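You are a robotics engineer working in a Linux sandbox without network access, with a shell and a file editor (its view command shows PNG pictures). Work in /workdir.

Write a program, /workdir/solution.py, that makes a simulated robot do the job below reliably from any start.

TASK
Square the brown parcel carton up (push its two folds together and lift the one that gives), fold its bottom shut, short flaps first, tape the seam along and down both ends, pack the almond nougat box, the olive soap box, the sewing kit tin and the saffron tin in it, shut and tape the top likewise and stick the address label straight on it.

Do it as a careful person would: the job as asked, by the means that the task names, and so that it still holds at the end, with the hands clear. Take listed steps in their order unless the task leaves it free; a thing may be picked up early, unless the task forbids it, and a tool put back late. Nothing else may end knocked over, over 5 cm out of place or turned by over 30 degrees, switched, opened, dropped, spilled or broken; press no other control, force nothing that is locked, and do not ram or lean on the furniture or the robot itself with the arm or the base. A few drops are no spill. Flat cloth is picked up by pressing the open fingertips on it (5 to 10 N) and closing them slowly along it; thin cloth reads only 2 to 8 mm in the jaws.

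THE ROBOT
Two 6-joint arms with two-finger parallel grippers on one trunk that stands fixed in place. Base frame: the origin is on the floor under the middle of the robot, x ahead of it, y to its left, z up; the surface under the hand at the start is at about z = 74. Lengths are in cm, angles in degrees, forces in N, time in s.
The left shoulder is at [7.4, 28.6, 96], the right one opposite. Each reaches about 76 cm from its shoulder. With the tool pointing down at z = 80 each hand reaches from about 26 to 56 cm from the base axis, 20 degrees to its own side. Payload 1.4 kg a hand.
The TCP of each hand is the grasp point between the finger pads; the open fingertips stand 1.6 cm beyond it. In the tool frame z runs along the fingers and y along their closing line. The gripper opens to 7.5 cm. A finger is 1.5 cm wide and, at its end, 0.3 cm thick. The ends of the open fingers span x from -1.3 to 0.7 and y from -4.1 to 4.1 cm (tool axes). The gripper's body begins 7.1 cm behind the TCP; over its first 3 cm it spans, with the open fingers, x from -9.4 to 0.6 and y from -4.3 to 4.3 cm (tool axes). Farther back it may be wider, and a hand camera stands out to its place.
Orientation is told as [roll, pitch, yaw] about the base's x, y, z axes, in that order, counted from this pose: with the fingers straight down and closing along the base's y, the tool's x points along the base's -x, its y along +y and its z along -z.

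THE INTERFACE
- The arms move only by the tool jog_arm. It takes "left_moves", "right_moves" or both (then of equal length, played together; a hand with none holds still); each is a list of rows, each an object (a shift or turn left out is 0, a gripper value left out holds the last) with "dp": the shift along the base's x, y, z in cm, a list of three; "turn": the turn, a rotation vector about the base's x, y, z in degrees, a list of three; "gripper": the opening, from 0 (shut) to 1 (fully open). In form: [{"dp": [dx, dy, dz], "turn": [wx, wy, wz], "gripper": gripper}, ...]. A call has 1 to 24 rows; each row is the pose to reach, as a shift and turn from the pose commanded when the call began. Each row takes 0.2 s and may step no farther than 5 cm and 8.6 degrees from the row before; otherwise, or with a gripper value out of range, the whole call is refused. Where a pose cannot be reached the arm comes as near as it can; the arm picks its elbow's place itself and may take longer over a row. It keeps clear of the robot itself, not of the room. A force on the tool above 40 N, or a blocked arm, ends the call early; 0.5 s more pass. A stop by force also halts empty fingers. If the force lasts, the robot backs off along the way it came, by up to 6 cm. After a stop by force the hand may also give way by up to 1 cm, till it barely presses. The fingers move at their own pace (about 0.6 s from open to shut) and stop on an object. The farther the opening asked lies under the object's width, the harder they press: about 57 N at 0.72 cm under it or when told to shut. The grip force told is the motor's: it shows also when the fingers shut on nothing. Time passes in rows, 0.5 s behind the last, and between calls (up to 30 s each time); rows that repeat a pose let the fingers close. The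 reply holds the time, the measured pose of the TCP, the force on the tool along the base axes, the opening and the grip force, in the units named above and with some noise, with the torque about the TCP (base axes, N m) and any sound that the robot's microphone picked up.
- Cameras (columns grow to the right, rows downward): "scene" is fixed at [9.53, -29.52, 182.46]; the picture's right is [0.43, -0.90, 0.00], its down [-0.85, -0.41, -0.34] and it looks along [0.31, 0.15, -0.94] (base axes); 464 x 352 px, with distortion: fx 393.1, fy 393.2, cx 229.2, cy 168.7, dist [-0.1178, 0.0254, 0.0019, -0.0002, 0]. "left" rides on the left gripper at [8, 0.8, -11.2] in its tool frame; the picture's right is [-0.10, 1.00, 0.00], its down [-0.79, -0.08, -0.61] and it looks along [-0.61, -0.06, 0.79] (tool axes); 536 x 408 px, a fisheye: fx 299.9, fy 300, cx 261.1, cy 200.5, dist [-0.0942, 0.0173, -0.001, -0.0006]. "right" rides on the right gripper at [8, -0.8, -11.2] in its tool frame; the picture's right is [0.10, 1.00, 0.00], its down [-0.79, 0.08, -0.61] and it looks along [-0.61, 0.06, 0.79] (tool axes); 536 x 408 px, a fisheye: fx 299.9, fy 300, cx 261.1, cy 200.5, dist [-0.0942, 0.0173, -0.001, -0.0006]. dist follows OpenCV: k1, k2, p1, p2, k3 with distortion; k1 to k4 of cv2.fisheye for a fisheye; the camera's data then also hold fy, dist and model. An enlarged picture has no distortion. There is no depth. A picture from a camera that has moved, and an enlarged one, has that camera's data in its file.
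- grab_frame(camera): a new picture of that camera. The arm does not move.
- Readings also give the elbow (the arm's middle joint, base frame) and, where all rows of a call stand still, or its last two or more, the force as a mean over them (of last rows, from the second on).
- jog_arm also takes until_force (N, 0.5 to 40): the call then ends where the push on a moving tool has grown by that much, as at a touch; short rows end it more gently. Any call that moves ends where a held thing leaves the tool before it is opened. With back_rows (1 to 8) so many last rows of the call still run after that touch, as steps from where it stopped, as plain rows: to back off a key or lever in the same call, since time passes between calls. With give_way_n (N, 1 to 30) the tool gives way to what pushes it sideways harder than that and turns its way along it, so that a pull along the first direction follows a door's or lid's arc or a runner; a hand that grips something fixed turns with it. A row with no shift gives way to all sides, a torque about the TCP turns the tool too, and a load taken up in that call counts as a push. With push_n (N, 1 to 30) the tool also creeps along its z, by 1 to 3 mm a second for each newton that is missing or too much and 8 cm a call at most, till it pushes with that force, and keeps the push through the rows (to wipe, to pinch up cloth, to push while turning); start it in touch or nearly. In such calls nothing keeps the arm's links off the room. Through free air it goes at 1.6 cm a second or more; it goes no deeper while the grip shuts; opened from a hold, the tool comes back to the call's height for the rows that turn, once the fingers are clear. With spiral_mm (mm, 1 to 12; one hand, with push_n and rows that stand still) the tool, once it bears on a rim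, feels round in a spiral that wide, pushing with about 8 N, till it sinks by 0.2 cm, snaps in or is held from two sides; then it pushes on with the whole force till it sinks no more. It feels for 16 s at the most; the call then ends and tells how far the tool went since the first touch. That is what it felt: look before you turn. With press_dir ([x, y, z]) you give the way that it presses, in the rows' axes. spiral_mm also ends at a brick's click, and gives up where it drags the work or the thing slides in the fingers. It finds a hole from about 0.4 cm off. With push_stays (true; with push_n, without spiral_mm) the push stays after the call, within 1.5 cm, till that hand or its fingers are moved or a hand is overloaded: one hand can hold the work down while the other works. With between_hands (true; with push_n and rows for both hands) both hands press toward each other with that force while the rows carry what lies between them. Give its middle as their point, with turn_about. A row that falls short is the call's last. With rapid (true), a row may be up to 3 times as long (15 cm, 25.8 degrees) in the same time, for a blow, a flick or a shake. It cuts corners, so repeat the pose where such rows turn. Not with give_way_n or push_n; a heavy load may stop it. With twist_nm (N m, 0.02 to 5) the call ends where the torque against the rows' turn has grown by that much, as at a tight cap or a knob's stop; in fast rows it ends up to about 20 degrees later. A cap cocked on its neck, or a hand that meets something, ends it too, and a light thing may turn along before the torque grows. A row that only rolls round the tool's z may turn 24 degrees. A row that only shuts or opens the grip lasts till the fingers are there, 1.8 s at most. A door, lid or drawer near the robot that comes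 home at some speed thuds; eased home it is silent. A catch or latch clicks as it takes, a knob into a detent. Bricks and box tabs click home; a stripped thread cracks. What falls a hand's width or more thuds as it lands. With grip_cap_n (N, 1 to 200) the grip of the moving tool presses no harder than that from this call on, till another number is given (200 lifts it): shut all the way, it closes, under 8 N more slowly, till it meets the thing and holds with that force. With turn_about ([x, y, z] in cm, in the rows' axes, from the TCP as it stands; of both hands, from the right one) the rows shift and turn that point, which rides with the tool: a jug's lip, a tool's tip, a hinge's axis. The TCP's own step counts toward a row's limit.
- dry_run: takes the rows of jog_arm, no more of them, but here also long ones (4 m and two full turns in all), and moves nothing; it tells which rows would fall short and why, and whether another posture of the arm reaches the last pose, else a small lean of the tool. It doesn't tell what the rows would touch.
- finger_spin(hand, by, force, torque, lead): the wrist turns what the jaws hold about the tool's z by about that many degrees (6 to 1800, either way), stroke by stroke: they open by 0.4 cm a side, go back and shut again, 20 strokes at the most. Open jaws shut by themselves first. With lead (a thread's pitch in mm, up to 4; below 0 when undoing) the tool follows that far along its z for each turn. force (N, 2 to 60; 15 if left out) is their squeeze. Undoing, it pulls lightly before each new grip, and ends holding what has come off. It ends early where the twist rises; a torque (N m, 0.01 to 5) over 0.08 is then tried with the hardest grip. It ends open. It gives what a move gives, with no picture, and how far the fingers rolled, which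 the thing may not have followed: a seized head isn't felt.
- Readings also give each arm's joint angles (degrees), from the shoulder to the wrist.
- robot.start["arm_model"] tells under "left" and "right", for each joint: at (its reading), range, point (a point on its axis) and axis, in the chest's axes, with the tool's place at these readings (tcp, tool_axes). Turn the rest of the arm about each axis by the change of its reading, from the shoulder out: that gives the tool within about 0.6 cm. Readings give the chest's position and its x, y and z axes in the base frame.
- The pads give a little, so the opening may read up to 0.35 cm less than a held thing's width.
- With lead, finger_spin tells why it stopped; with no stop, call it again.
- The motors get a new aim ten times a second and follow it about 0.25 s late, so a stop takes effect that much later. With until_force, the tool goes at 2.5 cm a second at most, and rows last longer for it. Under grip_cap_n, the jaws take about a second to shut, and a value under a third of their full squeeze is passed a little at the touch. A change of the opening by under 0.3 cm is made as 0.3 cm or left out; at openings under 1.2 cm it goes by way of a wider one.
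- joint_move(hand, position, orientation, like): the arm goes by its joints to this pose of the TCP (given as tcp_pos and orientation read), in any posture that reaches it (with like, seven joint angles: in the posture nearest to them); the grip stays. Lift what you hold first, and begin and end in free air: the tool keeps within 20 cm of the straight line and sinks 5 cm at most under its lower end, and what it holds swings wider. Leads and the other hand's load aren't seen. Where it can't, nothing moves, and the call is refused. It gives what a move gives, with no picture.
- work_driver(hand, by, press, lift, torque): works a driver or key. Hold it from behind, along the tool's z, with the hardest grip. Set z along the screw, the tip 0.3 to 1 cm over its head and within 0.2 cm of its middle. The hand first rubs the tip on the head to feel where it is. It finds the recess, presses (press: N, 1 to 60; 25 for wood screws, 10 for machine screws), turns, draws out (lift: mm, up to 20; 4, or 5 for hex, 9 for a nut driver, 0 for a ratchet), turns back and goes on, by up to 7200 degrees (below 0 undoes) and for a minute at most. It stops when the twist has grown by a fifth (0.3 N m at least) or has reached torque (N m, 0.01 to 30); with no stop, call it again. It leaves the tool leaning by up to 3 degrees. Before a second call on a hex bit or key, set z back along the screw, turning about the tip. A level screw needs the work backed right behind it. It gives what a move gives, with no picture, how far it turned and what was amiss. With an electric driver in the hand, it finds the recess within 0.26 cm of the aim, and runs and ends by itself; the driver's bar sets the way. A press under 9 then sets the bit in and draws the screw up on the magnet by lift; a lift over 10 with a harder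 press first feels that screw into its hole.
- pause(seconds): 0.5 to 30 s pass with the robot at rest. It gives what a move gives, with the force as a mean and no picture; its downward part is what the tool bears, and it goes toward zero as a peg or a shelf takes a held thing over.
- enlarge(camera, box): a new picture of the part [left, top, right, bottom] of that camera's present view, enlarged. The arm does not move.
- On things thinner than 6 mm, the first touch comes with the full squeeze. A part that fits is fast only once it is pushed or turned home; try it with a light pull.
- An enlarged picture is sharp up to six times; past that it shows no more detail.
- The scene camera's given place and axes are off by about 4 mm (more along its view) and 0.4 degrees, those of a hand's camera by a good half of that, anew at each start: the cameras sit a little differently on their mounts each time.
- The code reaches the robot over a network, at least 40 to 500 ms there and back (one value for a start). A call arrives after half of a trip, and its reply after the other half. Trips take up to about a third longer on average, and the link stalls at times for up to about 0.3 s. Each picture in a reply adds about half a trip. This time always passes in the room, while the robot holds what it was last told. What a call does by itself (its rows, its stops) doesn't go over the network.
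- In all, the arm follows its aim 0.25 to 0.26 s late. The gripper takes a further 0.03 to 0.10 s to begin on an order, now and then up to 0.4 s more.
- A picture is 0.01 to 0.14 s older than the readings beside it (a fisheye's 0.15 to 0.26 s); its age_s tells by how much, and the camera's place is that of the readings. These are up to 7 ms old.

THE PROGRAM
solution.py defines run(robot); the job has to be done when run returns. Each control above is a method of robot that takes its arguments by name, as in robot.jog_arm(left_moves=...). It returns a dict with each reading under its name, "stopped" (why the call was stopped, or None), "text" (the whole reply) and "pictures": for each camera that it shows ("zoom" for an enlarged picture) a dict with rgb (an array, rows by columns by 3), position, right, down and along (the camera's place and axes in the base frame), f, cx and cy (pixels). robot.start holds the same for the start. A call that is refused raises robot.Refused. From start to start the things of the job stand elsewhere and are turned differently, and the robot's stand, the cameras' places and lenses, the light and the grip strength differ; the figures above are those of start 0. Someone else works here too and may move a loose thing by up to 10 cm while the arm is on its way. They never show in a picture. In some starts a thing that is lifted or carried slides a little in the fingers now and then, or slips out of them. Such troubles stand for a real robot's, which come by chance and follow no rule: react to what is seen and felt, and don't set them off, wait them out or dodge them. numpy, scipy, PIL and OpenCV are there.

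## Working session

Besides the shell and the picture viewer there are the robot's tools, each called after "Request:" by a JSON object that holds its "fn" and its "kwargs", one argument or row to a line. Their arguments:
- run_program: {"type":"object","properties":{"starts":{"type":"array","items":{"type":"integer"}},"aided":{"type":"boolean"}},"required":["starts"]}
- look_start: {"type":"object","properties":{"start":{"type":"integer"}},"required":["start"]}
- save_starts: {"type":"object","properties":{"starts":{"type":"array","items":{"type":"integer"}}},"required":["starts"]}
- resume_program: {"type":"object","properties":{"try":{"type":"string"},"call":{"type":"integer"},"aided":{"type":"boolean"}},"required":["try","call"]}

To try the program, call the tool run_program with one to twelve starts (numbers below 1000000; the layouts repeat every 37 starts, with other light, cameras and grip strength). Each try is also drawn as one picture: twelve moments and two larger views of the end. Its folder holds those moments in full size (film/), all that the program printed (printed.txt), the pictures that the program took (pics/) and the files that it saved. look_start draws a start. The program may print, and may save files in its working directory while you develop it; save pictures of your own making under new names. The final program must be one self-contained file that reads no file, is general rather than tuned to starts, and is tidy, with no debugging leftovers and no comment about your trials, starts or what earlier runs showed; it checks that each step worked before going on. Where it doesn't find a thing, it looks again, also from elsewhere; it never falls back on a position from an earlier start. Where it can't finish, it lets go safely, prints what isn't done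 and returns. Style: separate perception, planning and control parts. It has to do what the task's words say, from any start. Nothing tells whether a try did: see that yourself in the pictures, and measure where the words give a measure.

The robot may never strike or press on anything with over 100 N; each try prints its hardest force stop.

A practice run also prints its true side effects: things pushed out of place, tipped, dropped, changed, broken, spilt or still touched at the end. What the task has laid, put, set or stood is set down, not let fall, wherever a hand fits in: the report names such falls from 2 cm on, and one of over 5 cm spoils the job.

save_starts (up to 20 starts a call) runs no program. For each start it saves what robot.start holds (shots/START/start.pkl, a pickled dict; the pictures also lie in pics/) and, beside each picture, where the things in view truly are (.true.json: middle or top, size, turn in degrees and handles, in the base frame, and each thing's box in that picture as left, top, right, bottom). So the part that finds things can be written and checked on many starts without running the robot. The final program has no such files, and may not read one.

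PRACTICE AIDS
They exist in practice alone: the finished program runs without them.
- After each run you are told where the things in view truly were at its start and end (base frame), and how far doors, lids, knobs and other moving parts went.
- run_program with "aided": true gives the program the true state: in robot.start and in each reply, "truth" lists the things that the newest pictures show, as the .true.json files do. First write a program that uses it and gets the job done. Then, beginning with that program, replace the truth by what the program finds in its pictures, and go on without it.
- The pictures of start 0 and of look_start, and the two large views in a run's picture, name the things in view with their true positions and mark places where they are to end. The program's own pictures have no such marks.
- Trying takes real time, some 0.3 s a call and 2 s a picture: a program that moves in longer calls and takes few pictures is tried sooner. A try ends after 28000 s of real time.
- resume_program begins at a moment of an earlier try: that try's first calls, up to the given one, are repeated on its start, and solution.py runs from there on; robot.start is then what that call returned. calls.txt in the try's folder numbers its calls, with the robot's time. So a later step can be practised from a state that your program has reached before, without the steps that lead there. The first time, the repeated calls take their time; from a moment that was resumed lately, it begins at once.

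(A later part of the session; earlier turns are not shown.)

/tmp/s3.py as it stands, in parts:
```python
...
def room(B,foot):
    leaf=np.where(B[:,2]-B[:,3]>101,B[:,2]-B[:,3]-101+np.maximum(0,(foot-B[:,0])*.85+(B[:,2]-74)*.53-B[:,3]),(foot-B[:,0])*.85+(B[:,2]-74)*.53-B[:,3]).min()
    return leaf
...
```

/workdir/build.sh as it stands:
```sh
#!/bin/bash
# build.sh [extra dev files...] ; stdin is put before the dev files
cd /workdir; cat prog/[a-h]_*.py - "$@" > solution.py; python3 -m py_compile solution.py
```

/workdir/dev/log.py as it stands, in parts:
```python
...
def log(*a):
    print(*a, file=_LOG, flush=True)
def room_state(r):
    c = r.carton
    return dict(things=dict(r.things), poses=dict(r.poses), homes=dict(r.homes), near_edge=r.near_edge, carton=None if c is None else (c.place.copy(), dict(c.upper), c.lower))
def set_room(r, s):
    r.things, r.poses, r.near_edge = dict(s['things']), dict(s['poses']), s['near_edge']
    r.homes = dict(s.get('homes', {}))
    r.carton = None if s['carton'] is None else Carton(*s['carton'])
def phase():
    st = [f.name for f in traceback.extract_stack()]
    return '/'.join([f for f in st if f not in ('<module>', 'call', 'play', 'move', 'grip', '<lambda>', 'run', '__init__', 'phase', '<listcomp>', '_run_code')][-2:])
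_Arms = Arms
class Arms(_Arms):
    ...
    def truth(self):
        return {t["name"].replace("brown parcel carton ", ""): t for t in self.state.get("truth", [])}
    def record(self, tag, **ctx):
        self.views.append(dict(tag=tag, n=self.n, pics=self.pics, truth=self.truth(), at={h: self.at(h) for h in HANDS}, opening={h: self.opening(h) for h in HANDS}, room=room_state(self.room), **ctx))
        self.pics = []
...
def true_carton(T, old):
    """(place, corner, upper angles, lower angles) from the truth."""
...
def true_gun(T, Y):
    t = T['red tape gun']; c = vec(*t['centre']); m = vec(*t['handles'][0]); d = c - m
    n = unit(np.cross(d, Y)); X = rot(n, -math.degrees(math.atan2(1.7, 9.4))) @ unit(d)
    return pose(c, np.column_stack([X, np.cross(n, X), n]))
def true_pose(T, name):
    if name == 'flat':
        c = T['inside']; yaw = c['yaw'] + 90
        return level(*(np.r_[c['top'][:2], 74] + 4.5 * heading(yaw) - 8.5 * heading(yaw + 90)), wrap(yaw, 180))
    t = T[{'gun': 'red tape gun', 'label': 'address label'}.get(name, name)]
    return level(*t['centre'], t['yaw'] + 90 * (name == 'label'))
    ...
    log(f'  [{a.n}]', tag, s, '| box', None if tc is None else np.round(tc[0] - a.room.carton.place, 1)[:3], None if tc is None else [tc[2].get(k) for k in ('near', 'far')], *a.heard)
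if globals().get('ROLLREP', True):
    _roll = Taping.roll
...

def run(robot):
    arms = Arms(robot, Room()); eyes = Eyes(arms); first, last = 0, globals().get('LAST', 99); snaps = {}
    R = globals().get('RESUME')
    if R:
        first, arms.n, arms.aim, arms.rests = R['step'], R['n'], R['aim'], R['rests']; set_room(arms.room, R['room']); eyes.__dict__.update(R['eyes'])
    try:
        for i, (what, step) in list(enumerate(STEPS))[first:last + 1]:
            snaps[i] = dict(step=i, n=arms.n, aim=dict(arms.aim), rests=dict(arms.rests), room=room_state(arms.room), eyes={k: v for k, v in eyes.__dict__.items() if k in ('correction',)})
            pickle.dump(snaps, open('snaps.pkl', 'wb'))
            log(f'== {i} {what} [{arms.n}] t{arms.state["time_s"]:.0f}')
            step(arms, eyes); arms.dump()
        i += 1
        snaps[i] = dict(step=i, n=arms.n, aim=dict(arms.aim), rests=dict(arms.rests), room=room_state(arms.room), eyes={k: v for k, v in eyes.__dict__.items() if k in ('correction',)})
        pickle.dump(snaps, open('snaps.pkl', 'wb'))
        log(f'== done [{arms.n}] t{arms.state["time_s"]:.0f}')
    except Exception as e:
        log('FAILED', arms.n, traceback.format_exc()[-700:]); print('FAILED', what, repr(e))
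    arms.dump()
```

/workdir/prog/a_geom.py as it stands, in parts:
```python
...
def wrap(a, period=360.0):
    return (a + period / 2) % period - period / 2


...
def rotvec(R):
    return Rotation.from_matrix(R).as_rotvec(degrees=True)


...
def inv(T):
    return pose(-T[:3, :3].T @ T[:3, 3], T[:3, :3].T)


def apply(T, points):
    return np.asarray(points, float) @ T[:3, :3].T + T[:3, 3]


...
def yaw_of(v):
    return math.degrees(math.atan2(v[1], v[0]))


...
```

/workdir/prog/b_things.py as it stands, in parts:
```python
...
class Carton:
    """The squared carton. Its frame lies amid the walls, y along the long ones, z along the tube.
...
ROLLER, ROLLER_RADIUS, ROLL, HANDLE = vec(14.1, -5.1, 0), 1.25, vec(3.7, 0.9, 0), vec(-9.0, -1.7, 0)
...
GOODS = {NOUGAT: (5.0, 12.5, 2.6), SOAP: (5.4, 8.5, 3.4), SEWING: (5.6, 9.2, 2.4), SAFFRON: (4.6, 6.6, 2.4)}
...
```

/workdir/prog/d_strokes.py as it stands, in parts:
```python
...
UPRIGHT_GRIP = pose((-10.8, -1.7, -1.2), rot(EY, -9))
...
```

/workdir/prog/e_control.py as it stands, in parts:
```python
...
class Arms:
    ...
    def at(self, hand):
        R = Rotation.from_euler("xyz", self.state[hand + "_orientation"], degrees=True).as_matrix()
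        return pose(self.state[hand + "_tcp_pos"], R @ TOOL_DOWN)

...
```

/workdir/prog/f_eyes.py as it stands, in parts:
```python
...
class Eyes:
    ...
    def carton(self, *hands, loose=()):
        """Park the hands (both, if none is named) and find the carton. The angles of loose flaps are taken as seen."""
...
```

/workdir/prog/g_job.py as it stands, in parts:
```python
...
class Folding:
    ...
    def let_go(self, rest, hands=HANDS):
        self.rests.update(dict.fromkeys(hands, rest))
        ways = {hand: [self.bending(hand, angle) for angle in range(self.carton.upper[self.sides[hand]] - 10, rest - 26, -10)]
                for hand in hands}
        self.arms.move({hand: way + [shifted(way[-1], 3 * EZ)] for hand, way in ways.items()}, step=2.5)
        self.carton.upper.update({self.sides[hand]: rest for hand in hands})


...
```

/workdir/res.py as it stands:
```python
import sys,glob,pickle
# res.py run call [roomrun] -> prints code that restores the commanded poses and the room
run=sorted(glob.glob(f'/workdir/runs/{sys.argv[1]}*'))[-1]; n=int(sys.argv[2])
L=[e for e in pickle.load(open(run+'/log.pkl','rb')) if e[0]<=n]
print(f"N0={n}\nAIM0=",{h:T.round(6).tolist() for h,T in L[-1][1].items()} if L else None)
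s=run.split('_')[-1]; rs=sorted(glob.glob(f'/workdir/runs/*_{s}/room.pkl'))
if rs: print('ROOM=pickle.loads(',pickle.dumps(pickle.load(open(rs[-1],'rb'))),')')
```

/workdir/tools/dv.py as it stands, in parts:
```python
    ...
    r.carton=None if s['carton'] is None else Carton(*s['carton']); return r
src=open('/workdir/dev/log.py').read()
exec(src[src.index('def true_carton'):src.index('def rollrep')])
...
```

```bash
cd /workdir; cat prog/g_job.py | sed -n 331,620p
```

```text
def pick(arms, eyes, hand, name, plan, opening, width, force):
    """Close a hand on a thing, which may be moved up to the last. Returns the poses above it and at it."""
    for attempt in range(5):
        above, at = hover(arms, eyes, hand, name, plan, opening)
        expected = arms.room.poses[name]
        stop = arms.move({hand: [above, at]}, step=1.5, hold=2, until_force=20)
        seen = eyes.close_look(hand, name)
        slack = (opening - width) / 2 + 0.3
        if arms.at(hand)[2, 3] < at[2, 3] + 0.9 and (seen is None or np.less(apart(expected, seen), (1 + slack, 14)).all()):
            arms.grip(hand, 0, force, hold=5)
            if arms.holds(hand, width):
                arms.room.put(name, expected)
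                return above, at
            arms.grip(hand, opening)
        arms.move({hand: [above]})
    raise Failure(f"the {name} does not come into the hand")


def take_gun(arms, eyes):
    """Take the gun lightly by the end of its handle, let it swing down as the hand tips up, and clamp it. Returns the grip."""
    room = arms.room

    def plan():
        return [at_handle(apply(room.poses["gun"], (-10.3, HANDLE[1], up)), yaw_of(room.poses["gun"][:3, 0])) for up in (7, 0)]

    arms.park("right")
    x, y, _ = pick(arms, eyes, "left", "gun", plan, 5.5, HANDLE_WIDTH, 15)[1][:3, 3]
    lay = room.take("gun")
    if room.gun_home is None or apart(lay, room.gun_home)[0] > 5:
        room.gun_home = lay
    way = [at_handle(vec(x + share * (54 - x), y, z), yaw_of(lay[:3, 0]), lean, force) for share, z, lean, force in
           ((0, 82, 0, 2), (0.1, 91, 10, 2), (0.3, 99, 30, 3), (0.5, 106, 55, 4), (0.8, 111, 90, 4), (1, 116, 118, 4))]
    arms.move({"left": way[:3]}, step=1.5, turn=4)
    arms.move({"left": way[3:]}, step=1.5, turn=4, hold=3)
    arms.grip("left", 0, 200, hold=3)
    if not arms.holds("left", HANDLE_WIDTH):
        room.put("gun", lay)
        return None
    grip = eyes.gun_grip()
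    arms.carrying("left", placed(inv(grip), GUN_BODY), (GUN_WEIGHT, apply(inv(grip), GUN_MIDDLE)))
    return grip


def return_gun(arms, along):
    """Let the gun, held this far along it, swing part of the way back in the fingers, stand its nose on the table and lay it down."""
    home = arms.room.gun_home
    yaw, nose = yaw_of(home[:3, 0]), apply(home, (15.3, 0, -GUN_HEIGHT / 2))
    handle = apply(home, (along - 1.0, HANDLE[1], 0))

    def hanging(x, z, lean):
        return at_handle(vec(x, handle[1], z), yaw, lean, GUN_WEIGHT)

    def lowering(tilt, lean, force, up=0.0):
        return at_handle(apply(turn_about(nose, home[:3, 1], tilt), handle) + up * EZ, yaw, lean, force)

    arms.travel({"left": pose((52, handle[1], 114), down(yaw, 105))})
    arms.carrying("left")
    arms.grip("left", 0, 15, hold=3)
    arms.move({"left": [hanging(48, 108, 60), hanging(45, 106, 28)]}, step=1.5, turn=4, hold=2)
    arms.grip("left", 0, 200, hold=3)
    arms.move({"left": [lowering(66, 70, 6, 5), lowering(66, 70, 1)]}, step=1.5, turn=4, hold=2)
    arms.move({"left": [lowering(55, 60, -1), lowering(45, 40, -1)]}, step=1.5, turn=4, grip={"left": 0}, grip_cap_n=18)
    arms.move({"left": [lowering(tilt, lean, 0) for tilt, lean in ((35, 22), (25, 8), (12, 0), (0, 0))]}, step=1.5, turn=4, hold=2)
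    arms.grip("left", 5.5)
    arms.move({"left": [at_handle(handle + 8 * EZ, yaw)]})
    arms.room.put("gun", home)


class Taping:
    """Runs the gun in the left hand along the seam while the right hand holds the carton."""

    def __init__(self, arms, eyes, grip):
        self.arms, self.eyes, self.carton = arms, eyes, arms.room.carton
        self.grip, self.aside = grip, 0.0
        self.across, self.ahead = self.carton.T[:3, 0], -self.carton.T[:3, 1]

    def astray(self, station):
        """From where the roller should be to where it is, by the arm's readings."""
        return apply(self.arms.at("left") @ inv(self.grip), ROLLER) - apply(seam_station(self.carton, *station)[0], ROLLER)

    def roll(self, stations, **options):
        way = [shifted(rolling(self.carton, self.grip, *station), self.aside * self.across) for station in stations]
        self.arms.move({"left": way}, **{"step": 1.0, "turn": 4.0, "hold": 0, **options})
        return self.astray(stations[-1])

    def lay(self, stations, **options):
        """Roll on, steering back to the seam."""
        astray = self.roll(stations, **options)
        if np.linalg.norm(astray) > 3.5:
            raise Failure("the tape gun has left the seam")
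        self.aside -= 0.7 * astray @ self.across
        return astray

    def line_up(self, station, bias=0.0):
        for attempt in range(3):
            beside = self.roll([station], step=1.5, hold=1) @ self.across - bias
            if abs(beside) < 0.25:
                break
            self.aside -= beside

    def sight(self, spreads, height=None):
        """Learn from the scene camera how the gun truly hangs from the hand."""
        self.grip = self.eyes.sight_gun(self.grip, vec(*spreads), height)

    def feel(self, station, outward, give):
        """Learn the same from a face that the roller bears on. The arm gives way somewhat more than it reads."""
        error = np.clip(self.astray(station) @ outward + give, -1.5, 1.5)
        self.grip = inv(shifted(self.arms.at("left") @ inv(self.grip), -error * outward)) @ self.arms.at("left")

    def first_wall(self):
        for station, spreads in ((OVER_FIRST, (0.8, 1, 1, 3, 5, 4)), (ABOVE_FIRST, (0.5, 0.5, 0.5, 2, 2, 2))):
            self.roll([station], step=2.5, hold=2)
            self.sight(spreads)
        self.line_up(BEFORE_FIRST, 0.3)
        self.roll([ON_FIRST], hold=1)
        self.feel(ON_FIRST, -self.ahead, 0.7)
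        self.lay(UP_FIRST_WALL[:1])

    def mount_top(self):
        """Come over the corner and set the roller down just beyond it."""
        way = UP_FIRST_WALL[1:]
        for attempt in range(3):
            along, *rest = ONTO_TOP
            aim = along = along + 0.8 * attempt
            for _ in range(3):
                short = along - aim - self.roll(way + [(aim, *rest, 0, 1.6)], hold=1) @ self.ahead
                aim, way = aim + short, []
                if abs(short) < 0.4:
                    break
            if self.roll([(aim - short, *rest, 6)], hold=1)[2] > -1.8:
                return
            way = [ABOVE_FIRST]
        raise Failure("the roller does not get onto the carton")

    def last_wall(self):
        self.feel(SECOND_HALF[-1], EZ, 0.35)
        self.roll(OFF_TOP)
        self.line_up(BEFORE_LAST)
        self.lay(DOWN_LAST_WALL)
        self.roll(CUT, step=2)

    def run(self):
        arms, carton = self.arms, self.carton
        arms.travel({"left": seam_station(carton, *OVER_FIRST)[0] @ self.grip})
        seam, edge = plan_taping(arms.room, carton.shut(), self.grip)
        arms.travel({"right": seam_hold(carton, *seam, 0, 8.5)}, grip={"right": 7.5})
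        arms.move({"right": [seam_hold(carton, *seam, force, off) for force, off in ((0, 5), (8, 3.5), (12, 0))]}, step=1.2)
        arms.room.carton = carton.shut()
        self.first_wall()
        self.mount_top()
        self.lay([MIDWAY])
        self.feel(MIDWAY, EZ, 0.35)
        arms.move({"right": [seam_hold(carton, *seam, 0, 0), seam_hold(carton, *seam, 0, 3)]}, step=2, hold=0)
        arms.move({"right": [edge_hold(carton, *edge, force, off) for force, off in ((0, 3), (0, 0), (12, 0))]}, step=2, grip={"right": 0})
        for station in SECOND_HALF:
            self.sight((0.5, 0.5, 0.5, 2, 2, 2), carton.T[2, 3] + TOP + ROLLER_RADIUS)
            self.lay([station])
        self.last_wall()
        self.roll([(-8, 0, ON_TOP, -8, 0, 7)], step=3)
        arms.move({"right": [edge_hold(carton, *edge, 0, 4)]})
        arms.park("right")


def tape_seam(arms, eyes):
    for attempt in range(3):
        grip = take_gun(arms, eyes)
        if grip is None:
            continue
        try:
            Taping(arms, eyes, grip).run()
        except Failure as trouble:
            print("Taping broke off:", trouble)
            back_off(arms)
        if arms.holds("left", HANDLE_WIDTH):
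            return_gun(arms, grip[0, 3])
        arms.carrying("left")
        taped = eyes.taped()
        arms.park()
        eyes.find("gun")
        if taped:
            return
        settle(arms, eyes, 1.0)
    raise Failure("the tape does not cover the seam")


def back_off(arms):
    """Lift both hands from whatever they touch."""
    for hand in HANDS[::-1]:
        arms.move({hand: [arms.bearing(hand, shifted(arms.at(hand), up * EZ)) for up in (0, 8)]}, step=1.5)
    arms.park("right")


# --------------------------------------------------------------------------------------
# Packing and labelling
# --------------------------------------------------------------------------------------

def turn_over(arms, eyes):
    lay_down(arms, eyes)
    stand_at(arms, eyes, work_spot(arms.room, 90), 6)
    settle(arms, eyes, 1.0)


def pack(arms, eyes, name):
    room, (width, length, _) = arms.room, GOODS[name]
    for attempt in range(3):
        above, at = pick(arms, eyes, "right", name, lambda: plan_fetching(room, name), 7.5, width, 14)
        arms.carrying("right", placed(inv(at) @ room.take(name), np.array([(0, y, 0, width / 2) for y in (1 - length / 2, 0, length / 2 - 1)])))
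        stow = stowing(room.carton, *SLOTS[name])
        arms.move({"right": [above]}, step=1.5)
        if arms.holds("right", width):
            arms.travel({"right": stow[0]})
        if arms.holds("right", width):
            arms.move({"right": stow[1:]}, step=1.5, hold=2)
            arms.grip("right", width + 1.1)
            arms.carrying("right")
            arms.move({"right": stow[-2::-1]}, step=2)
            if eyes.packed(name) or not eyes.astray(name):
                return
        else:
            arms.carrying("right")
            if not eyes.astray(name):
                arms.travel({"right": stow[0]}, grip={"right": 7.5})
                if eyes.packed(name):
                    return
                eyes.find(name)
    raise Failure(f"the {name} does not get into the carton")


def take_label(arms, eyes):
    """Peel the label off its feeder and hold it over the parcel. Returns its place there, and the grip and tilt for laying it."""
    room = arms.room
    for attempt in range(3):
        arms.travel({"left": plan_viewing(room, "left", room.poses["label"][:3, 3], 22)}, grip={"left": 4.5})
        if eyes.close_look("left", "label") is None:
            arms.park()
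            eyes.find("label")
            continue
        label = room.poses["label"]
        grip, tilt, (side, *lay) = plan_labelling(room)
        pinch = shifted(label_grip(label, *grip, *tilt), 0.9 * EZ + 0.5 * attempt * label[:3, 0])
        arms.travel({"left": shifted(pinch, -4 * label[:3, 0])})
        arms.move({"left": [pinch]}, step=1, hold=2)
        arms.grip("left", 0, 200, hold=4)
        arms.move({"left": [shifted(pinch, up * EZ - back * label[:3, 0]) for up, back in ((1.5, 1), (5, 1), (11, 0))]}, step=0.8)
        place = label_place(room.carton, side)
        arms.travel({"left": laying(place, *grip, *lay, 10)})
        motion = eyes.held_label(shifted(place, arms.fingertip("left") - apply(place, (1.5 - LABEL[0] / 2, 0, 0))))
        if motion is not None:
            return place, inv(motion) @ place, (*grip, *lay)
        if not eyes.shows("label"):
            return place, place, (*grip, *lay)
    raise Failure("the label does not come off its feeder")


def stick_label(arms, eyes):
    room = arms.room
    turn_parcel(arms, eyes)
    arms.park("right")
    place, aim, hold = take_label(arms, eyes)
    R = plan_smoothing(room, place, arms.body("left").at(laying(aim, *hold, 1.2)))
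    arms.travel({"right": smoothing(place, R, 9, 0, 0, 6)}, grip={"right": 0})
    arms.move({"left": [laying(aim, *hold, height) for height in (10, 7, 5.5, 4, 2.5, 1.2)]}, step=0.5, hold=2)
    arms.move({"right": [smoothing(place, R, 3.5, 0, *press) for press in ((0, 3), (0, 0), (6, 0))]}, step=1.5)
    arms.grip("left", 0.9)
    arms.move({"left": [shifted(arms.aim["left"], up * EZ - back * place[:3, 0]) for up, back in ((0, 4), (5, 7))]}, step=0.7)
    arms.park("left")
    spots = [(0, 0), (-4.2, 0), (-4.2, 2.6), (0, 2.6), (4.2, 2.6), (4.2, -2.6), (0, -2.6), (-4.2, -2.6)]
    arms.move({"right": [smoothing(place, R, 3.5, 0, 0, 2)] + [
        smoothing(place, R, *spot, *press) for spot in spots for press in ((0, 2), (0, 0), (6, 0), (6, 0), (0, 0), (0, 2))]}, step=1.5)
    eyes.carton()
    stuck = eyes.stuck_label(place)
    if stuck is None or abs(wrap(yaw_of(stuck[:3, 0]) - room.carton.yaw, 90)) > 8:
        raise Failure("the label does not lie straight on the parcel")


STEPS = [("look the table over", lambda arms, eyes: eyes.survey()), ("square the carton up", square_up),
         ("fold the bottom shut", fold_bottom), ("tape the bottom", tape_seam), ("turn the carton over", turn_over),
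         *[(f"pack the {name}", lambda arms, eyes, name=name: pack(arms, eyes, name)) for name in GOODS],
         ("fold the top shut", fold_top), ("tape the top", tape_seam), ("stick the label on", stick_label)]
```

```bash
cd /workdir; cat prog/e_control.py prog/b_things.py; cat dev/truth_eyes.py tools/res.py tools/lg.py
```

```text
# ======================================================================================
# Control
# ======================================================================================

class Failure(Exception):
    """A step could not be done."""


def other(hand):
    return HANDS[hand == "left"]


def together(commands):
    """A list of commands for both hands as a way for each."""
    return {hand: [command[hand] for command in commands] for hand in commands[0]}


class Arms:
    """Moves the two arms and keeps track of what they were last told."""

    def __init__(self, robot, room):
        self.robot, self.room = robot, room
        self.state = dict(robot.start)
        self.aim = {hand: self.at(hand) for hand in HANDS}
        self.held = dict.fromkeys(HANDS)
        self.weight = dict.fromkeys(HANDS)
        self.rests = {hand: rest_pose(hand) for hand in HANDS}
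        self.heard = []

    def at(self, hand):
        R = Rotation.from_euler("xyz", self.state[hand + "_orientation"], degrees=True).as_matrix()
        return pose(self.state[hand + "_tcp_pos"], R @ TOOL_DOWN)

    def fingertip(self, hand):
        return apply(self.at(hand), FINGER_END.mean(axis=0))

    def span(self):
        return np.linalg.norm(self.fingertip("left") - self.fingertip("right"))

    def opening(self, hand):
        return self.state[hand + "_opening"]

    def force(self, hand):
        return vec(*self.state[hand + "_ft_force"])

    def body(self, hand, opening=None, tips=True):
        return Body(hand, self.opening(hand) if opening is None else opening, self.held[hand], tips)

    def obstacles(self, hand=None, without=()):
        """The room and, if a hand is named, the other arm as it stands."""
        balls = None if hand is None else self.body(other(hand)).at(self.at(other(hand)))
        return Obstacles(self.room.blocks(without), balls)

    def call(self, name, **arguments):
        reply = getattr(self.robot, name)(**arguments)
        self.state.update(reply)
        self.heard += [sound.strip() for sound in (reply.get("heard") or "").split(",") if sound.strip()]
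        return reply

    def look(self, camera):
        return Camera(self.call("grab_frame", camera=camera)["pictures"][camera])

    def enlarge(self, camera, box):
        return Camera(self.call("enlarge", camera=camera, box=[int(b) for b in box])["pictures"]["zoom"])

    def wait(self, seconds):
        while seconds >= 0.5:
            self.call("pause", seconds=min(seconds, 30))
            seconds -= 30

    def bearing(self, hand, T, loads=()):
        """The command that holds the hand at T with what it carries, and with these further loads."""
        carried = [] if self.weight[hand] is None else [(self.weight[hand][0] * EZ, apply(T, self.weight[hand][1]))]
        return exerting(hand, T, carried + list(loads))

    def play(self, rows, grip=None, **options):
        """Send rows of poses, as many for each hand. Returns None, or why the arms stopped short."""
        for first in range(0, len(next(iter(rows.values()))), 24):
            moves = {}
            for hand, poses in rows.items():
                A = self.aim[hand]
                jaws = {"gripper": grip[hand] / 7.5} if grip and hand in grip else {}
                moves[hand + "_moves"] = [dict(dp=(T[:3, 3] - A[:3, 3]).tolist(),
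                                               turn=rotvec(T[:3, :3] @ A[:3, :3].T).tolist(), **jaws)
                                          for T in poses[first:first + 24]]
            reply = self.call("jog_arm", **moves, **options)
            stop = reply["stopped"] or next((key for key in reply if "out of reach" in key), None)
            for hand, poses in rows.items():
                self.aim[hand] = self.bearing(hand, self.at(hand)) if stop else poses[first:first + 24][-1]
            if stop:
                return stop
        return None

    def move(self, ways, step=3.0, turn=6.0, hold=1, grip=None, **options):
        """Go through way points, a list for each hand, on straight lines and in step with each other."""
        rows = {hand: [] for hand in ways}
        last = {hand: self.aim[hand] for hand in ways}
        for k in range(max(len(way) for way in ways.values())):
            goal = {hand: within_reach(hand, way[min(k, len(way) - 1)]) for hand, way in ways.items()}
            count = max(1, *(math.ceil(max(d / step, a / turn) - 1e-6) for d, a in
                             (apart(last[hand], goal[hand]) for hand in ways)))
            for hand in ways:
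                rows[hand] += [blend(last[hand], goal[hand], (i + 1) / count) for i in range(count)]
            last = goal
        return self.play({hand: rows[hand] + [last[hand]] * hold for hand in ways}, grip, **options)

    def grip(self, hand, opening, force=200, hold=2):
        self.move({hand: [self.aim[hand]]}, hold=hold, grip={hand: opening}, grip_cap_n=force)

    def holds(self, hand, width):
        """Whether the jaws stand as they would on a thing this wide."""
        return max(width - 0.45, width / 2) < self.opening(hand) < width + 0.45

    def carrying(self, hand, balls=None, weight=None):
        """Note the shape and the weight (N, and where it acts) of what a hand has taken up, or that it is empty."""
        self.held[hand], self.weight[hand] = balls, weight

    def park(self, *hands):
        goals = {hand: self.rests[hand] for hand in hands or HANDS if apart(self.aim[hand], self.rests[hand])[0] > 2}
        if goals:
            self.travel(goals)

    def travel(self, goals, grip=None, without=()):
        """Bring hands to these poses through free air, round whatever is in the way."""
        for attempt in range(3):
            stop = None
            for ways in self.schedule(goals, grip or {}, without):
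                ways = {hand: [self.bearing(hand, arm_frames(hand, q)[-1]) for q in way] for hand, way in ways.items()}
                slow = any(self.weight[hand] for hand in ways)
                stop = stop or self.move(ways, step=3.5 if slow else 4.8, turn=5.0 if slow else 7.5, grip=grip)
            if stop is None or all(np.less(apart(self.at(hand), T), (3, 9)).all() for hand, T in goals.items()):
                return self.true_up(goals)
        raise Failure("an arm cannot get to where it is needed")

    def true_up(self, goals):
        """In free air: take up what the readings still differ from these poses."""
        gaps = {hand: apart(self.at(hand), T) for hand, T in goals.items()}
        astray = [hand for hand, (distance, angle) in gaps.items() if distance > 0.7 or angle > 2.5]
        for hand in astray:
            self.aim[hand] = self.bearing(hand, self.at(hand))
        if astray:
            self.move({hand: [self.bearing(hand, goals[hand])] for hand in astray})

    def schedule(self, goals, grip, without):
        """Joint rows for the hands: together if they stay apart, else one after the other."""
        bodies = {hand: self.body(hand, max(self.opening(hand), grip.get(hand, 0))) for hand in HANDS}
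        blocks, plans = self.room.blocks(without), []
        for order in itertools.permutations(goals):
            stands, ways, worst = {hand: self.at(hand) for hand in HANDS}, {}, 0.0
            for hand in order:
                obstacles = Obstacles(blocks, bodies[other(hand)].at(stands[other(hand)]))
                nodes, lack = route(bodies[hand], stands[hand], goals[hand], obstacles)
                ways[hand] = [q for qa, qb in zip(nodes, nodes[1:]) for q in joint_line(qa, qb, 6.5) + [qb]][:-1]
                stands[hand], worst = goals[hand], max(worst, lack)
            plans.append((worst, ways))
            if worst < 0.3:
                break
        ways = min(plans, key=lambda plan: plan[0])[1]
        if len(ways) == 2:
            count = max(len(way) for way in ways.values())
            even = {hand: [way[math.ceil((k + 1) * len(way) / count) - 1] for k in range(count)]
                    for hand, way in ways.items()}
            if all(arms_gap(bodies["left"].at_joints(a), bodies["right"].at_joints(b)) > 2
                   for a, b in zip(even["left"], even["right"])):
                return [even]
        return [{hand: way} for hand, way in ways.items()]


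# ======================================================================================
# The things of the job. A block is a (frame, half sizes) pair, a ball (x, y, z, radius)
# ======================================================================================

def block(T, size):
    return T, np.asarray(size, float) / 2


def span(low, high):
    return block(pose((vec(*low) + vec(*high)) / 2), vec(*high) - vec(*low))


def placed(T, balls):
    return np.column_stack([apply(T, balls[:, :3]), balls[:, 3]])


def level(x, y, z, yaw):
    return pose((x, y, z), rot(EZ, yaw))


LONG, SHORT, WALL, FLAP, CARD, FLAT = 24.35, 17.35, 10.1, 8.5, 0.35, 41.2
TOP, END = WALL / 2 + CARD, (LONG + CARD) / 2
SIDES = {"left": (EY, LONG), "right": (-EY, LONG), "far": (EX, SHORT), "near": (-EX, SHORT)}


class Carton:
    """The squared carton. Its frame lies amid the walls, y along the long ones, z along the tube.

    place is (x, y, yaw, tilt): at tilt 0 it lies with its +z end to the robot, at 90 it stands.
    upper and lower hold how far the flaps at its +z and -z ends are folded in (90: shut),
    skew by how much the tube falls short of square."""

    def __init__(self, place, upper=0.0, lower=0.0, skew=0.0):
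        self.place, self.lower, self.skew = vec(*place), lower, skew
        self.upper = dict(upper) if isinstance(upper, dict) else dict.fromkeys(SIDES, upper)
        x, y, self.yaw, tilt = self.place
        height = (SHORT + CARD) / 2 * cosd(tilt) + (TOP if lower else WALL / 2 + FLAP) * sind(tilt)
        self.T = pose((x, y, TABLE + height), rot(EZ, self.yaw) @ rot(EY, tilt - 90))

    def moved(self, place):
        return Carton(place, self.upper, self.lower, self.skew)

    def folded(self, **angles):
        return Carton(self.place, {**self.upper, **angles}, self.lower, self.skew)

    def shut(self):
        return Carton(self.place, 90, self.lower)

    def outward(self, side):
        return self.T[:3, :3] @ SIDES[side][0]

    def flap_frame(self, side, angle, end=1):
        """Frame on a flap's crease: z along the flap, x out of its outer face."""
        out, across = SIDES[side]
        x, z = out * cosd(angle) + end * EZ * sind(angle), end * EZ * cosd(angle) - out * sind(angle)
        axes, shear = np.column_stack([x, np.cross(z, x), z]), rot(EZ, -self.skew)
        if side in ("near", "far"):
            return self.T @ pose(shear @ out * across / 2 + end * EZ * TOP, axes)
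        return self.T @ pose(out * across / 2 + end * EZ * WALL / 2, shear @ axes)

    def blocks(self, without=()):
        found = []
        for side, (out, across) in SIDES.items():
            width = LONG + SHORT - across
            found.append(block(self.flap_frame(side, 0) @ pose((0, 0, -WALL / 2)), (CARD, width, WALL)))
            flaps = [self.flap_frame(side, self.lower, -1)] + [self.flap_frame(side, self.upper[side])] * (side not in without)
            found += [block(frame @ pose((0, 0, FLAP / 2)), (CARD, width, FLAP)) for frame in flaps]
        return found


# The tape gun's frame has x from the handle to the roller and z along the roller.
ROLLER, ROLLER_RADIUS, ROLL, HANDLE = vec(14.1, -5.1, 0), 1.25, vec(3.7, 0.9, 0), vec(-9.0, -1.7, 0)
GUN_WEIGHT, GUN_MIDDLE, GUN_HEIGHT, HANDLE_WIDTH = 4.0, vec(2, 0, 0), 5.8, 2.2
GUN_BODY = np.array([(x, -1.7, 0, 1.6) for x in (-14, -11, -8, -5)] + [(9.5, -4, 0, 2.9)]
                    + [(3.7 + 3.4 * cosd(a), 0.9 + 3.4 * sind(a), z, 2.0) for a in range(0, 360, 45) for z in (-0.9, 0.9)])


def gun_blocks(gun):
    return [block(gun @ pose(middle), size) for middle, size in
            ((HANDLE, (13, 3, 3)), (ROLL, (11, 11, GUN_HEIGHT)), ((12, -3.5, 0), (7, 6, GUN_HEIGHT)))]


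# A good's frame lies in its middle, y along its length.
NOUGAT, SOAP, SEWING, SAFFRON = "almond nougat box", "olive soap box", "sewing kit tin", "saffron tin"
GOODS = {NOUGAT: (5.0, 12.5, 2.6), SOAP: (5.4, 8.5, 3.4), SEWING: (5.6, 9.2, 2.4), SAFFRON: (4.6, 6.6, 2.4)}

# The label's frame lies in its middle, x along its length away from the end that overhangs the feeder.
LABEL, FEEDER_HEIGHT = vec(11.4, 7.6), 7.5


def feeder_blocks(label):
    return [block(label @ pose((2.7, 0, -FEEDER_HEIGHT / 2 - 0.1)), (11.8, 12, FEEDER_HEIGHT))]


LEAFLET_LEAN = 32.0


def leaflet_blocks(foot, end):
    """The leaflets that lean back behind the work, from the left end of their foot on to the right."""
    return [block(pose((foot, end - 50, TABLE), rot(EY, LEAFLET_LEAN)) @ pose((5, 0, 15.5)), (10, 100, 31.5))]


TRUNK_FRONT = 17.0


class Room:
    """What is known to stand around: lists of blocks by name, the poses of loose things, and the carton."""

    def __init__(self):
        self.things = {"table": [span((17, -120, 60), (120, 80, TABLE))],
                       "trunk": [span((-20, -52, 60), (TRUNK_FRONT, 52, 86)), span((-20, -5, 60), (-1, 5, 170))],
                       "wall": [span((-40, 42, 60), (120, 90, 170))]}
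        self.poses, self.carton, self.near_edge, self.gun_home = {}, None, 17.0, None

    def put(self, name, T):
        self.poses[name] = T
        self.things[name] = ([block(T, GOODS[name])] if name in GOODS else gun_blocks(T) if name == "gun" else
                             feeder_blocks(T) if name == "label" else [block(T, (WALL + 2 * FLAP, FLAT, 2))])

    def take(self, name):
        self.things.pop(name, None)
        return self.poses[name]

    def blocks(self, without=()):
        found = [b for name, blocks in self.things.items() if name not in without for b in blocks]
        if self.carton is not None and "carton" not in without:
            found += self.carton.blocks(without)
        return found


class Eyes:
    def __init__(self, arms):
        self.a, self.room, self.scene = arms, arms.room, None
    def zoom(self, points, pad=6):
        if self.scene is None: self.scene = self.a.look('scene')
        uv = self.scene.project(np.array(points, float)); h, w = self.scene.rgb.shape[:2]
        lo, hi = np.clip(uv.min(0) - pad, 0, (w - 30, h - 30)), np.clip(uv.max(0) + pad, 30, (w, h))
        return self.a.enlarge('scene', [*lo, *hi])
    def survey(self):
        a, room = self.a, self.room
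        def miss(L): return np.mean([np.linalg.norm(vec(*t['centre']) - L['centres'][k]) for k, t in a.T.items() if k in L['centres']])
        k = min(LAYOUTS, key=lambda k: miss(LAYOUTS[k])); log('layout', k, round(miss(LAYOUTS[k]), 2)); set_room(room, LAYOUTS[k]['room'])
        a.park(); self.scene = a.look('scene'); a.record('survey'); T = a.truth()
        for lo, hi in (((20, 5), (85, 65)), ((20, -38), (70, 30)), ((20, -70), (75, -15))):
            self.zoom([(x, y, 76) for x in (lo[0], hi[0]) for y in (lo[1], hi[1])]); a.record('survey zoom')
        for name in list(room.poses):
            try: room.put(name, true_pose(T, name))
            except KeyError: log('  unseen', name)
    def flat(self):
        for h in HANDS: self.a.look(h); self.a.record('flat', hand=h)
        self.a.look('scene'); self.a.record('flat scene')
        new = true_pose(self.a.truth(), 'flat'); log('  flat', new[:2, 3], round(yaw_of(new[:3, 0])), 'moved', np.round(apart(new, self.room.poses['flat']), 1))
        self.room.put('flat', new); return new
    def carton(self, *hands):
        a = self.a; a.park(*hands); old = self.room.carton
        a.look('scene'); T = a.truth()
        self.zoom(outline(old)[:, :3], 12); T.update(a.truth()); a.state['truth'] = list(T.values()); a.record('carton', phase=phase())
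        place, w, up, low, tilt, dz = true_carton(T, old)
        log(f'  [{a.n}] {phase()} box', place, 'moved', np.round(place - old.place, 1)[:3], 'corner', w, 'tilt', tilt, 'dz', dz, up, low if old.lower else '')
        self.room.carton = old.moved(place); return w
    def close_look(self, hand, name):
        self.a.look(hand); self.a.record('close', hand=hand, name=name)
        try: new = true_pose(self.a.truth(), name)
        except KeyError:
            log('  unseen close', name); self.a.look('scene'); new = true_pose(self.a.truth(), name)
        if name in GOODS and abs(wrap(yaw_of(new[:3, 0]) - yaw_of(self.room.poses[name][:3, 0]))) > 90: new = new @ level(0, 0, 0, 180)
        log(f'  [{self.a.n}]', name, new[:3, 3], 'moved', np.round(apart(new, self.room.poses[name]), 1)); self.room.put(name, new); return new
    def sight_gun(self, grip):
        a = self.a; gun = a.at('left') @ inv(grip)
        a.look('scene'); T = a.truth()
        self.zoom(np.vstack([apply(gun, GUN_BODY[:, :3]), apply(gun, [ROLLER]), apply(self.room.carton.T, [(0, y, TOP) for y in (-12, 12)])]), 22); T.update(a.truth())
        a.look('right'); a.state['truth'] = list(T.values()); a.record('gun', grip=grip)
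        if 'red tape gun' not in T: log('  gun unseen'); return grip
        g = inv(true_gun(T, a.at('left')[:3, 1])) @ a.at('left'); log(f'  [{a.n}] grip', g[:3, 3], np.round(rotvec(g[:3, :3]), 1), a.opening('left')); return g
    def aim_label(self, place):
        a = self.a; a.look('left'); a.record('label in hand'); self.zoom(apply(place, [(x, y, z) for x in (-9, 9) for y in (-9, 9) for z in (0, 10)])); a.record('label zoom'); return place
    def tape(self):
        a, c = self.a, self.room.carton
        a.travel({h: plan_viewing(self.room, h, apply(c.T, (0, -MIRROR[h] * END, TOP - 2.5)), 24, 40, yaw_of(-c.outward(h))) for h in HANDS}, grip=dict.fromkeys(HANDS, 7.5))
        for h in HANDS: a.look(h); a.record('tape', hand=h)
_pack = pack
def pack(arms, eyes, name):
    _pack(arms, eyes, name)
    arms.look('right'); arms.record('packed', name=name); T = arms.truth(); C = inv(arms.room.carton.T)
    log(f'  [{arms.n}] packed', [(k.split()[1], np.round(apply(C, T[k]['centre']), 1).tolist(), T[k].get('tilt')) for k in GOODS if k in T and k not in arms.room.things])
_stick = stick_label
def stick_label(arms, eyes):
    _stick(arms, eyes); eyes.carton(); t = arms.truth().get('address label')
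    if t: log('  label', np.round(apply(inv(arms.room.carton.T), t['centre']), 1), 'yaw', round(wrap(t['yaw'] - arms.room.carton.yaw, 180)), 'tilt', t['tilt'])
STEPS[-1] = (STEPS[-1][0], stick_label)
_grip = Arms.grip
def grip(self, hand, opening, *a, **k):
    lab = phase().endswith('stick_label') and opening == 0
    if lab: self.look('left'); self.record('label before pinch')
    _grip(self, hand, opening, *a, **k)
    if lab: self.look('left'); self.record('label pinched')
Arms.grip = grip
import sys,glob,pickle,zlib,base64
# res.py run_start step -> code that resumes there
run=sorted(glob.glob(f'/workdir/runs/{sys.argv[1]}'+('' if 'start' in sys.argv[1] else '*')))[-1]; S=pickle.load(open(run+'/snaps.pkl','rb'))[int(sys.argv[2])]
print('import pickle,zlib,base64\nRESUME=pickle.loads(zlib.decompress(base64.b64decode(%r)))'%base64.b64encode(zlib.compress(pickle.dumps(S))))
print(run.split('/')[-1],'call',S['n'],file=sys.stderr)
import sys,glob,re
# lg.py run step_first step_last [regex to keep] [regex to drop]
run=sorted(glob.glob(f'/workdir/runs/{sys.argv[1]}'+('' if 'start' in sys.argv[1] else '*')))
for r in run:
    print('####',r.split('/')[-1]); step=-1
    for l in open(r+'/log.txt'):
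        m=re.match(r'== (\d+)',l)
        if m: step=int(m.group(1)); continue
        if not int(sys.argv[2])<=step<=int(sys.argv[3]): continue
        if len(sys.argv)>4 and not re.search(sys.argv[4],l): continue
        if len(sys.argv)>5 and re.search(sys.argv[5],l): continue
        l=l.strip().replace("'",'').replace('left: ','L').replace('right: ','R').replace('near: ','N').replace('far: ','F').replace('/carton box','').replace('corner','c').replace(' tilt 90','').replace(' 90. ]',']').replace(', ',',')
        l=re.sub(r' +',' ',l).replace('[ ','[').replace(' ]',']'); l=re.sub(r' dz -?0\.[0-3]','',l); l=re.sub(r'(\d\.\d)\d',r'\1',l); l=re.sub(r'(\d)\.(?=[ \]])',r'\1',l).replace(' 90]',']')
        print(step,l[:150])
```

```bash
cd /workdir; cp dev/log.py dev/log_old.py; python3 - <<'EOF'
s=open('dev/log.py').read()
s=s.replace("""    return dict(things=dict(r.things), poses=dict(r.poses), homes=dict(r.homes), near_edge=r.near_edge, carton=None if c is None else (c.place.copy(), dict(c.upper), c.lower))""",
"""    return dict(things=dict(r.things), poses=dict(r.poses), gun_home=r.gun_home, near_edge=r.near_edge, carton=None if c is None else (c.place.copy(), dict(c.upper), c.lower, c.skew))""")
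s=s.replace("    r.homes = dict(s.get('homes', {}))\n","    r.gun_home = s.get('gun_home')\n")
s=s.replace("eyes={k: v for k, v in eyes.__dict__.items() if k in ('correction',)}","eyes={k: v for k, v in eyes.__dict__.items() if k in ('offset', 'greys')}")
s=s.replace("if globals().get('ROLLREP', True):","if globals().get('ROLLREP', False):")
s=s.replace("""        log('FAILED', arms.n, traceback.format_exc()[-700:]); print('FAILED', what, repr(e))""","""        log('FAILED', arms.n, repr(e), ' < '.join(f'{f.name}:{f.lineno}' for f in traceback.extract_tb(e.__traceback__)[::-1])); print('FAILED', what, repr(e))
        if isinstance(e, (Failure, robot.Refused)) and globals().get('LETGO'): let_go(arms)""")
s=s.replace("""def run(robot):""","""def r1(v): return np.round(np.asarray(v, float), 1).tolist()
def off_true(a, name, T):
    try: t = true_pose(a.truth(), name)
    except KeyError: return 'no truth'
    return f'err {r1((T - t)[:3, 3])} {wrap(yaw_of(T[:3, 0]) - yaw_of(t[:3, 0]), 360 if name == "gun" else 180):.0f}'
def watch(method, report):
    inner = getattr(Eyes, method)
    def outer(self, *args, **k):
        a = self.arms; before = dict(room=room_state(a.room), offset=self.offset.copy(), greys=dict(self.greys)); t0 = _time.process_time(); result = 'RAISED'
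        try:
            result = inner(self, *args, **k); return result
        finally:
            keep = [x for x in args if not isinstance(x, Camera)]
            a.record(method, args=keep, result=None if isinstance(result, Camera) else result, before=before, phase=phase())
            try: text = result if isinstance(result, str) else report(a, self, before, result, *keep)
            except Exception as e: text = 'report failed ' + repr(e)
            if text is not None: log(f'  [{a.n}]', method, text, *([f'cpu {dt:.0f}'] if (dt := _time.process_time() - t0) > 8 else []))
    outer.__name__ = method; setattr(Eyes, method, outer)
def rep_carton(a, e, before, result, *hands):
    new, old = a.room.carton, Carton(*before['room']['carton'])
    place, w, up, low, tilt, dz = true_carton(a.truth(), new)
    return f'{phase().split("/")[0]} {r1(new.place)} moved {r1((new.place - old.place)[:3])} err {r1((new.place - place)[:3])} corner {90 - new.skew:.0f}/{w} tilt {tilt} dz {dz} {up} {low if new.lower else ""}'
def rep_grip(a, e, before, g, *args):
    T = a.truth(); s = f'{r1(g[:3, 3])} {r1(rotvec(g[:3, :3] @ UPRIGHT_GRIP[:3, :3].T))}'
    if 'red tape gun' not in T: return s
    tool = a.at('left'); G = true_gun(T, tool[:3, 1]); t = inv(G) @ tool
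    return s + f' true {r1(t[:3, 3])} {r1(rotvec(t[:3, :3] @ UPRIGHT_GRIP[:3, :3].T))} roller err {r1(apply(tool @ inv(g), ROLLER) - apply(G, ROLLER))}'
def rep_packed(a, e, before, result, name):
    T, C = a.truth(), inv(a.room.carton.T)
    return f'{result} ' + str([(k.split()[1], r1(apply(C, T[k]['centre'])), T[k].get('tilt')) for k in GOODS if k in T and k not in a.room.things])
def rep_stuck(a, e, before, result, place):
    t = a.truth().get('address label'); C = a.room.carton
    return ('None' if result is None else f'{r1(apply(inv(C.T), result[:3, 3]))} {wrap(yaw_of(result[:3, 0]) - C.yaw, 90):.0f}') + ('' if not t else f" true {r1(apply(inv(C.T), t['centre']))} {wrap(t['yaw'] - C.yaw, 90):.0f} tilt {t['tilt']}")
seen_rep = lambda name: lambda a, e, before, T, *args: (n := name or args[-1]).split()[min(1, n.count(' '))] + (' UNSEEN' if T is None else f' {r1(T[:2, 3])} {yaw_of(T[:3, 0]):.0f} ' + off_true(a, n, T))
watch('find', seen_rep(None)); watch('flat', seen_rep('flat')); watch('close_look', seen_rep(None))
watch('calibrate', lambda a, e, *x: r1(e.offset)); watch('bounds', lambda a, e, *x: f'edge {a.room.near_edge:.1f} leaflet {r1(a.room.things["leaflet"][0][0][:2, 3])}')
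watch('goods', lambda a, e, *x: f'clutter {len(a.room.things["clutter"])}')
watch('carton', rep_carton); watch('gun_grip', rep_grip); watch('sight_gun', rep_grip); watch('packed', rep_packed); watch('stuck_label', rep_stuck)
for m in ('shows', 'bottom_up', 'taped', 'astray'): watch(m, lambda a, e, before, result, *args: f'{args} {result}')
watch('held_label', lambda a, e, before, M, near: 'None' if M is None else f'{r1((M @ near - near)[:3, 3])} {r1(rotvec(M[:3, :3]))}')

def run(robot):""")
s=s.replace("'phase', '<listcomp>'","'phase', 'outer', 'rep_carton', '<listcomp>'")
open('dev/log.py','w').write(s)
EOF
echo "" | ./build.sh dev/log.py && echo ok; cat tools/dv.py | head -60
```

```text
ok
# recorded views
exec(open('/workdir/tools/lib.py').read())
from PIL import Image
_FILES={}
def cam_of(folder,n,name):
    if folder not in _FILES:
        N=[int(l.split()[0]) for l in open(folder+'/calls.txt') if l.split()[3] in ('grab_frame','enlarge')]
        F=sorted((f[:-4] for f in glob.glob(folder+'/pics/*.png') if '/000_' not in f),key=lambda f:int(f.split('/')[-1].split('_')[0]))
        assert len(N)==len(F),(folder,len(N),len(F)); _FILES[folder]=dict(zip(N,F))
    f=_FILES[folder][n]; assert f.endswith(name)
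    d=json.load(open(f+'.json')); d['rgb']=np.array(Image.open(f+'.png').convert('RGB')); return Camera(d)
def views(tag=None,pat='*'):
    for folder in sorted(glob.glob(f'/workdir/data/{pat}')):
        for v in pickle.load(open(folder+'/views.pkl','rb')):
            if tag is None or v['tag']==tag:
                v['folder']=folder; v['run']=folder.split('/')[-1]; v['start']=int(folder.split('start')[-1]); yield v
def cams(v): return {name:cam_of(v['folder'],n,name) for n,name in v['pics']}
def montage(ims,cols,w,path='/workdir/v/m.png'):
    h=int(w*ims[0].shape[0]/ims[0].shape[1]); W=Image.new('RGB',(w*cols,h*((len(ims)+cols-1)//cols)))
    for k,im in enumerate(ims): W.paste(Image.fromarray(np.clip(im,0,255).astype(np.uint8)).convert('RGB').resize((w,h),Image.LANCZOS),(w*(k%cols),h*(k//cols)))
    W.save(path)
def room_of(s):
    r=Room(); r.things,r.poses,r.near_edge=dict(s['things']),dict(s['poses']),s['near_edge']
    r.carton=None if s['carton'] is None else Carton(*s['carton']); return r
src=open('/workdir/dev/log.py').read()
exec(src[src.index('def true_carton'):src.index('def rollrep')])
def scatter(d,title,xr=(-1.2,2),yr=(-1.6,1.2),S=360):
    im=np.full((S,S,3),255,np.uint8); px=lambda x,y:(int((x-xr[0])/(xr[1]-xr[0])*S),int(S-(y-yr[0])/(yr[1]-yr[0])*S))
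    for g in np.arange(-3,3,0.5):
        c=(0,0,0) if g==0 else (210,210,210); cv2.line(im,px(g,-9),px(g,9),c); cv2.line(im,px(-9,g),px(9,g),c)
    col=cv2.applyColorMap((np.clip((d[:,2]+2)/3,0,1)*255).astype(np.uint8)[None],cv2.COLORMAP_JET)[0][:,::-1]
    for p,c in zip(d,col): cv2.circle(im,px(p[0],p[1]),1,c.tolist(),-1)
    cv2.putText(im,title,(5,18),0,0.6,(0,0,0),1); cv2.rectangle(im,(0,0),(S-1,S-1),(0,0,0)); return im
_G={}
def prep(v,name,hide=True):
    C=cams(v); cam=C[name]; key=(v['run'],'scene' if name=='zoom' else name)
    if key not in _G:
        first=next(w for w in views(None,v['run']) if any(n==key[1] for _,n in w['pics'])); _G[key]=grey_of(cams(first)[key[1]])
    cam.grey=_G[key]
    if hide:
        for h in HANDS: cam.hide(limbs(h,v['at'][h],v['opening'][h])[:3 if h==name else 9])
        cam.hide(TRUNK)
    return cam
def overlay(cam,faces,col=(0,255,255),im=None):
    im=(255*(cam.rgb/255.)**0.7*(1-0.5*cam.hidden[...,None])).astype(np.uint8) if im is None else im
    for f in faces:
        P=np.vstack([np.linspace(a,b,8) for a,b in zip(f,np.roll(f,-1,0))]); cv2.polylines(im,[cv2.convexHull(np.round(cam.project(P)*16).astype(np.int32))],True,col,1,cv2.LINE_AA,4)
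    return im
def label(im,s): cv2.putText(im,s,(4,22),0,0.7,(255,255,0),2); return im
def rect(T,sx,sy,z=0): return apply(T,np.c_[CORNERS*(sx/2,sy/2),np.full(4,z)])
```

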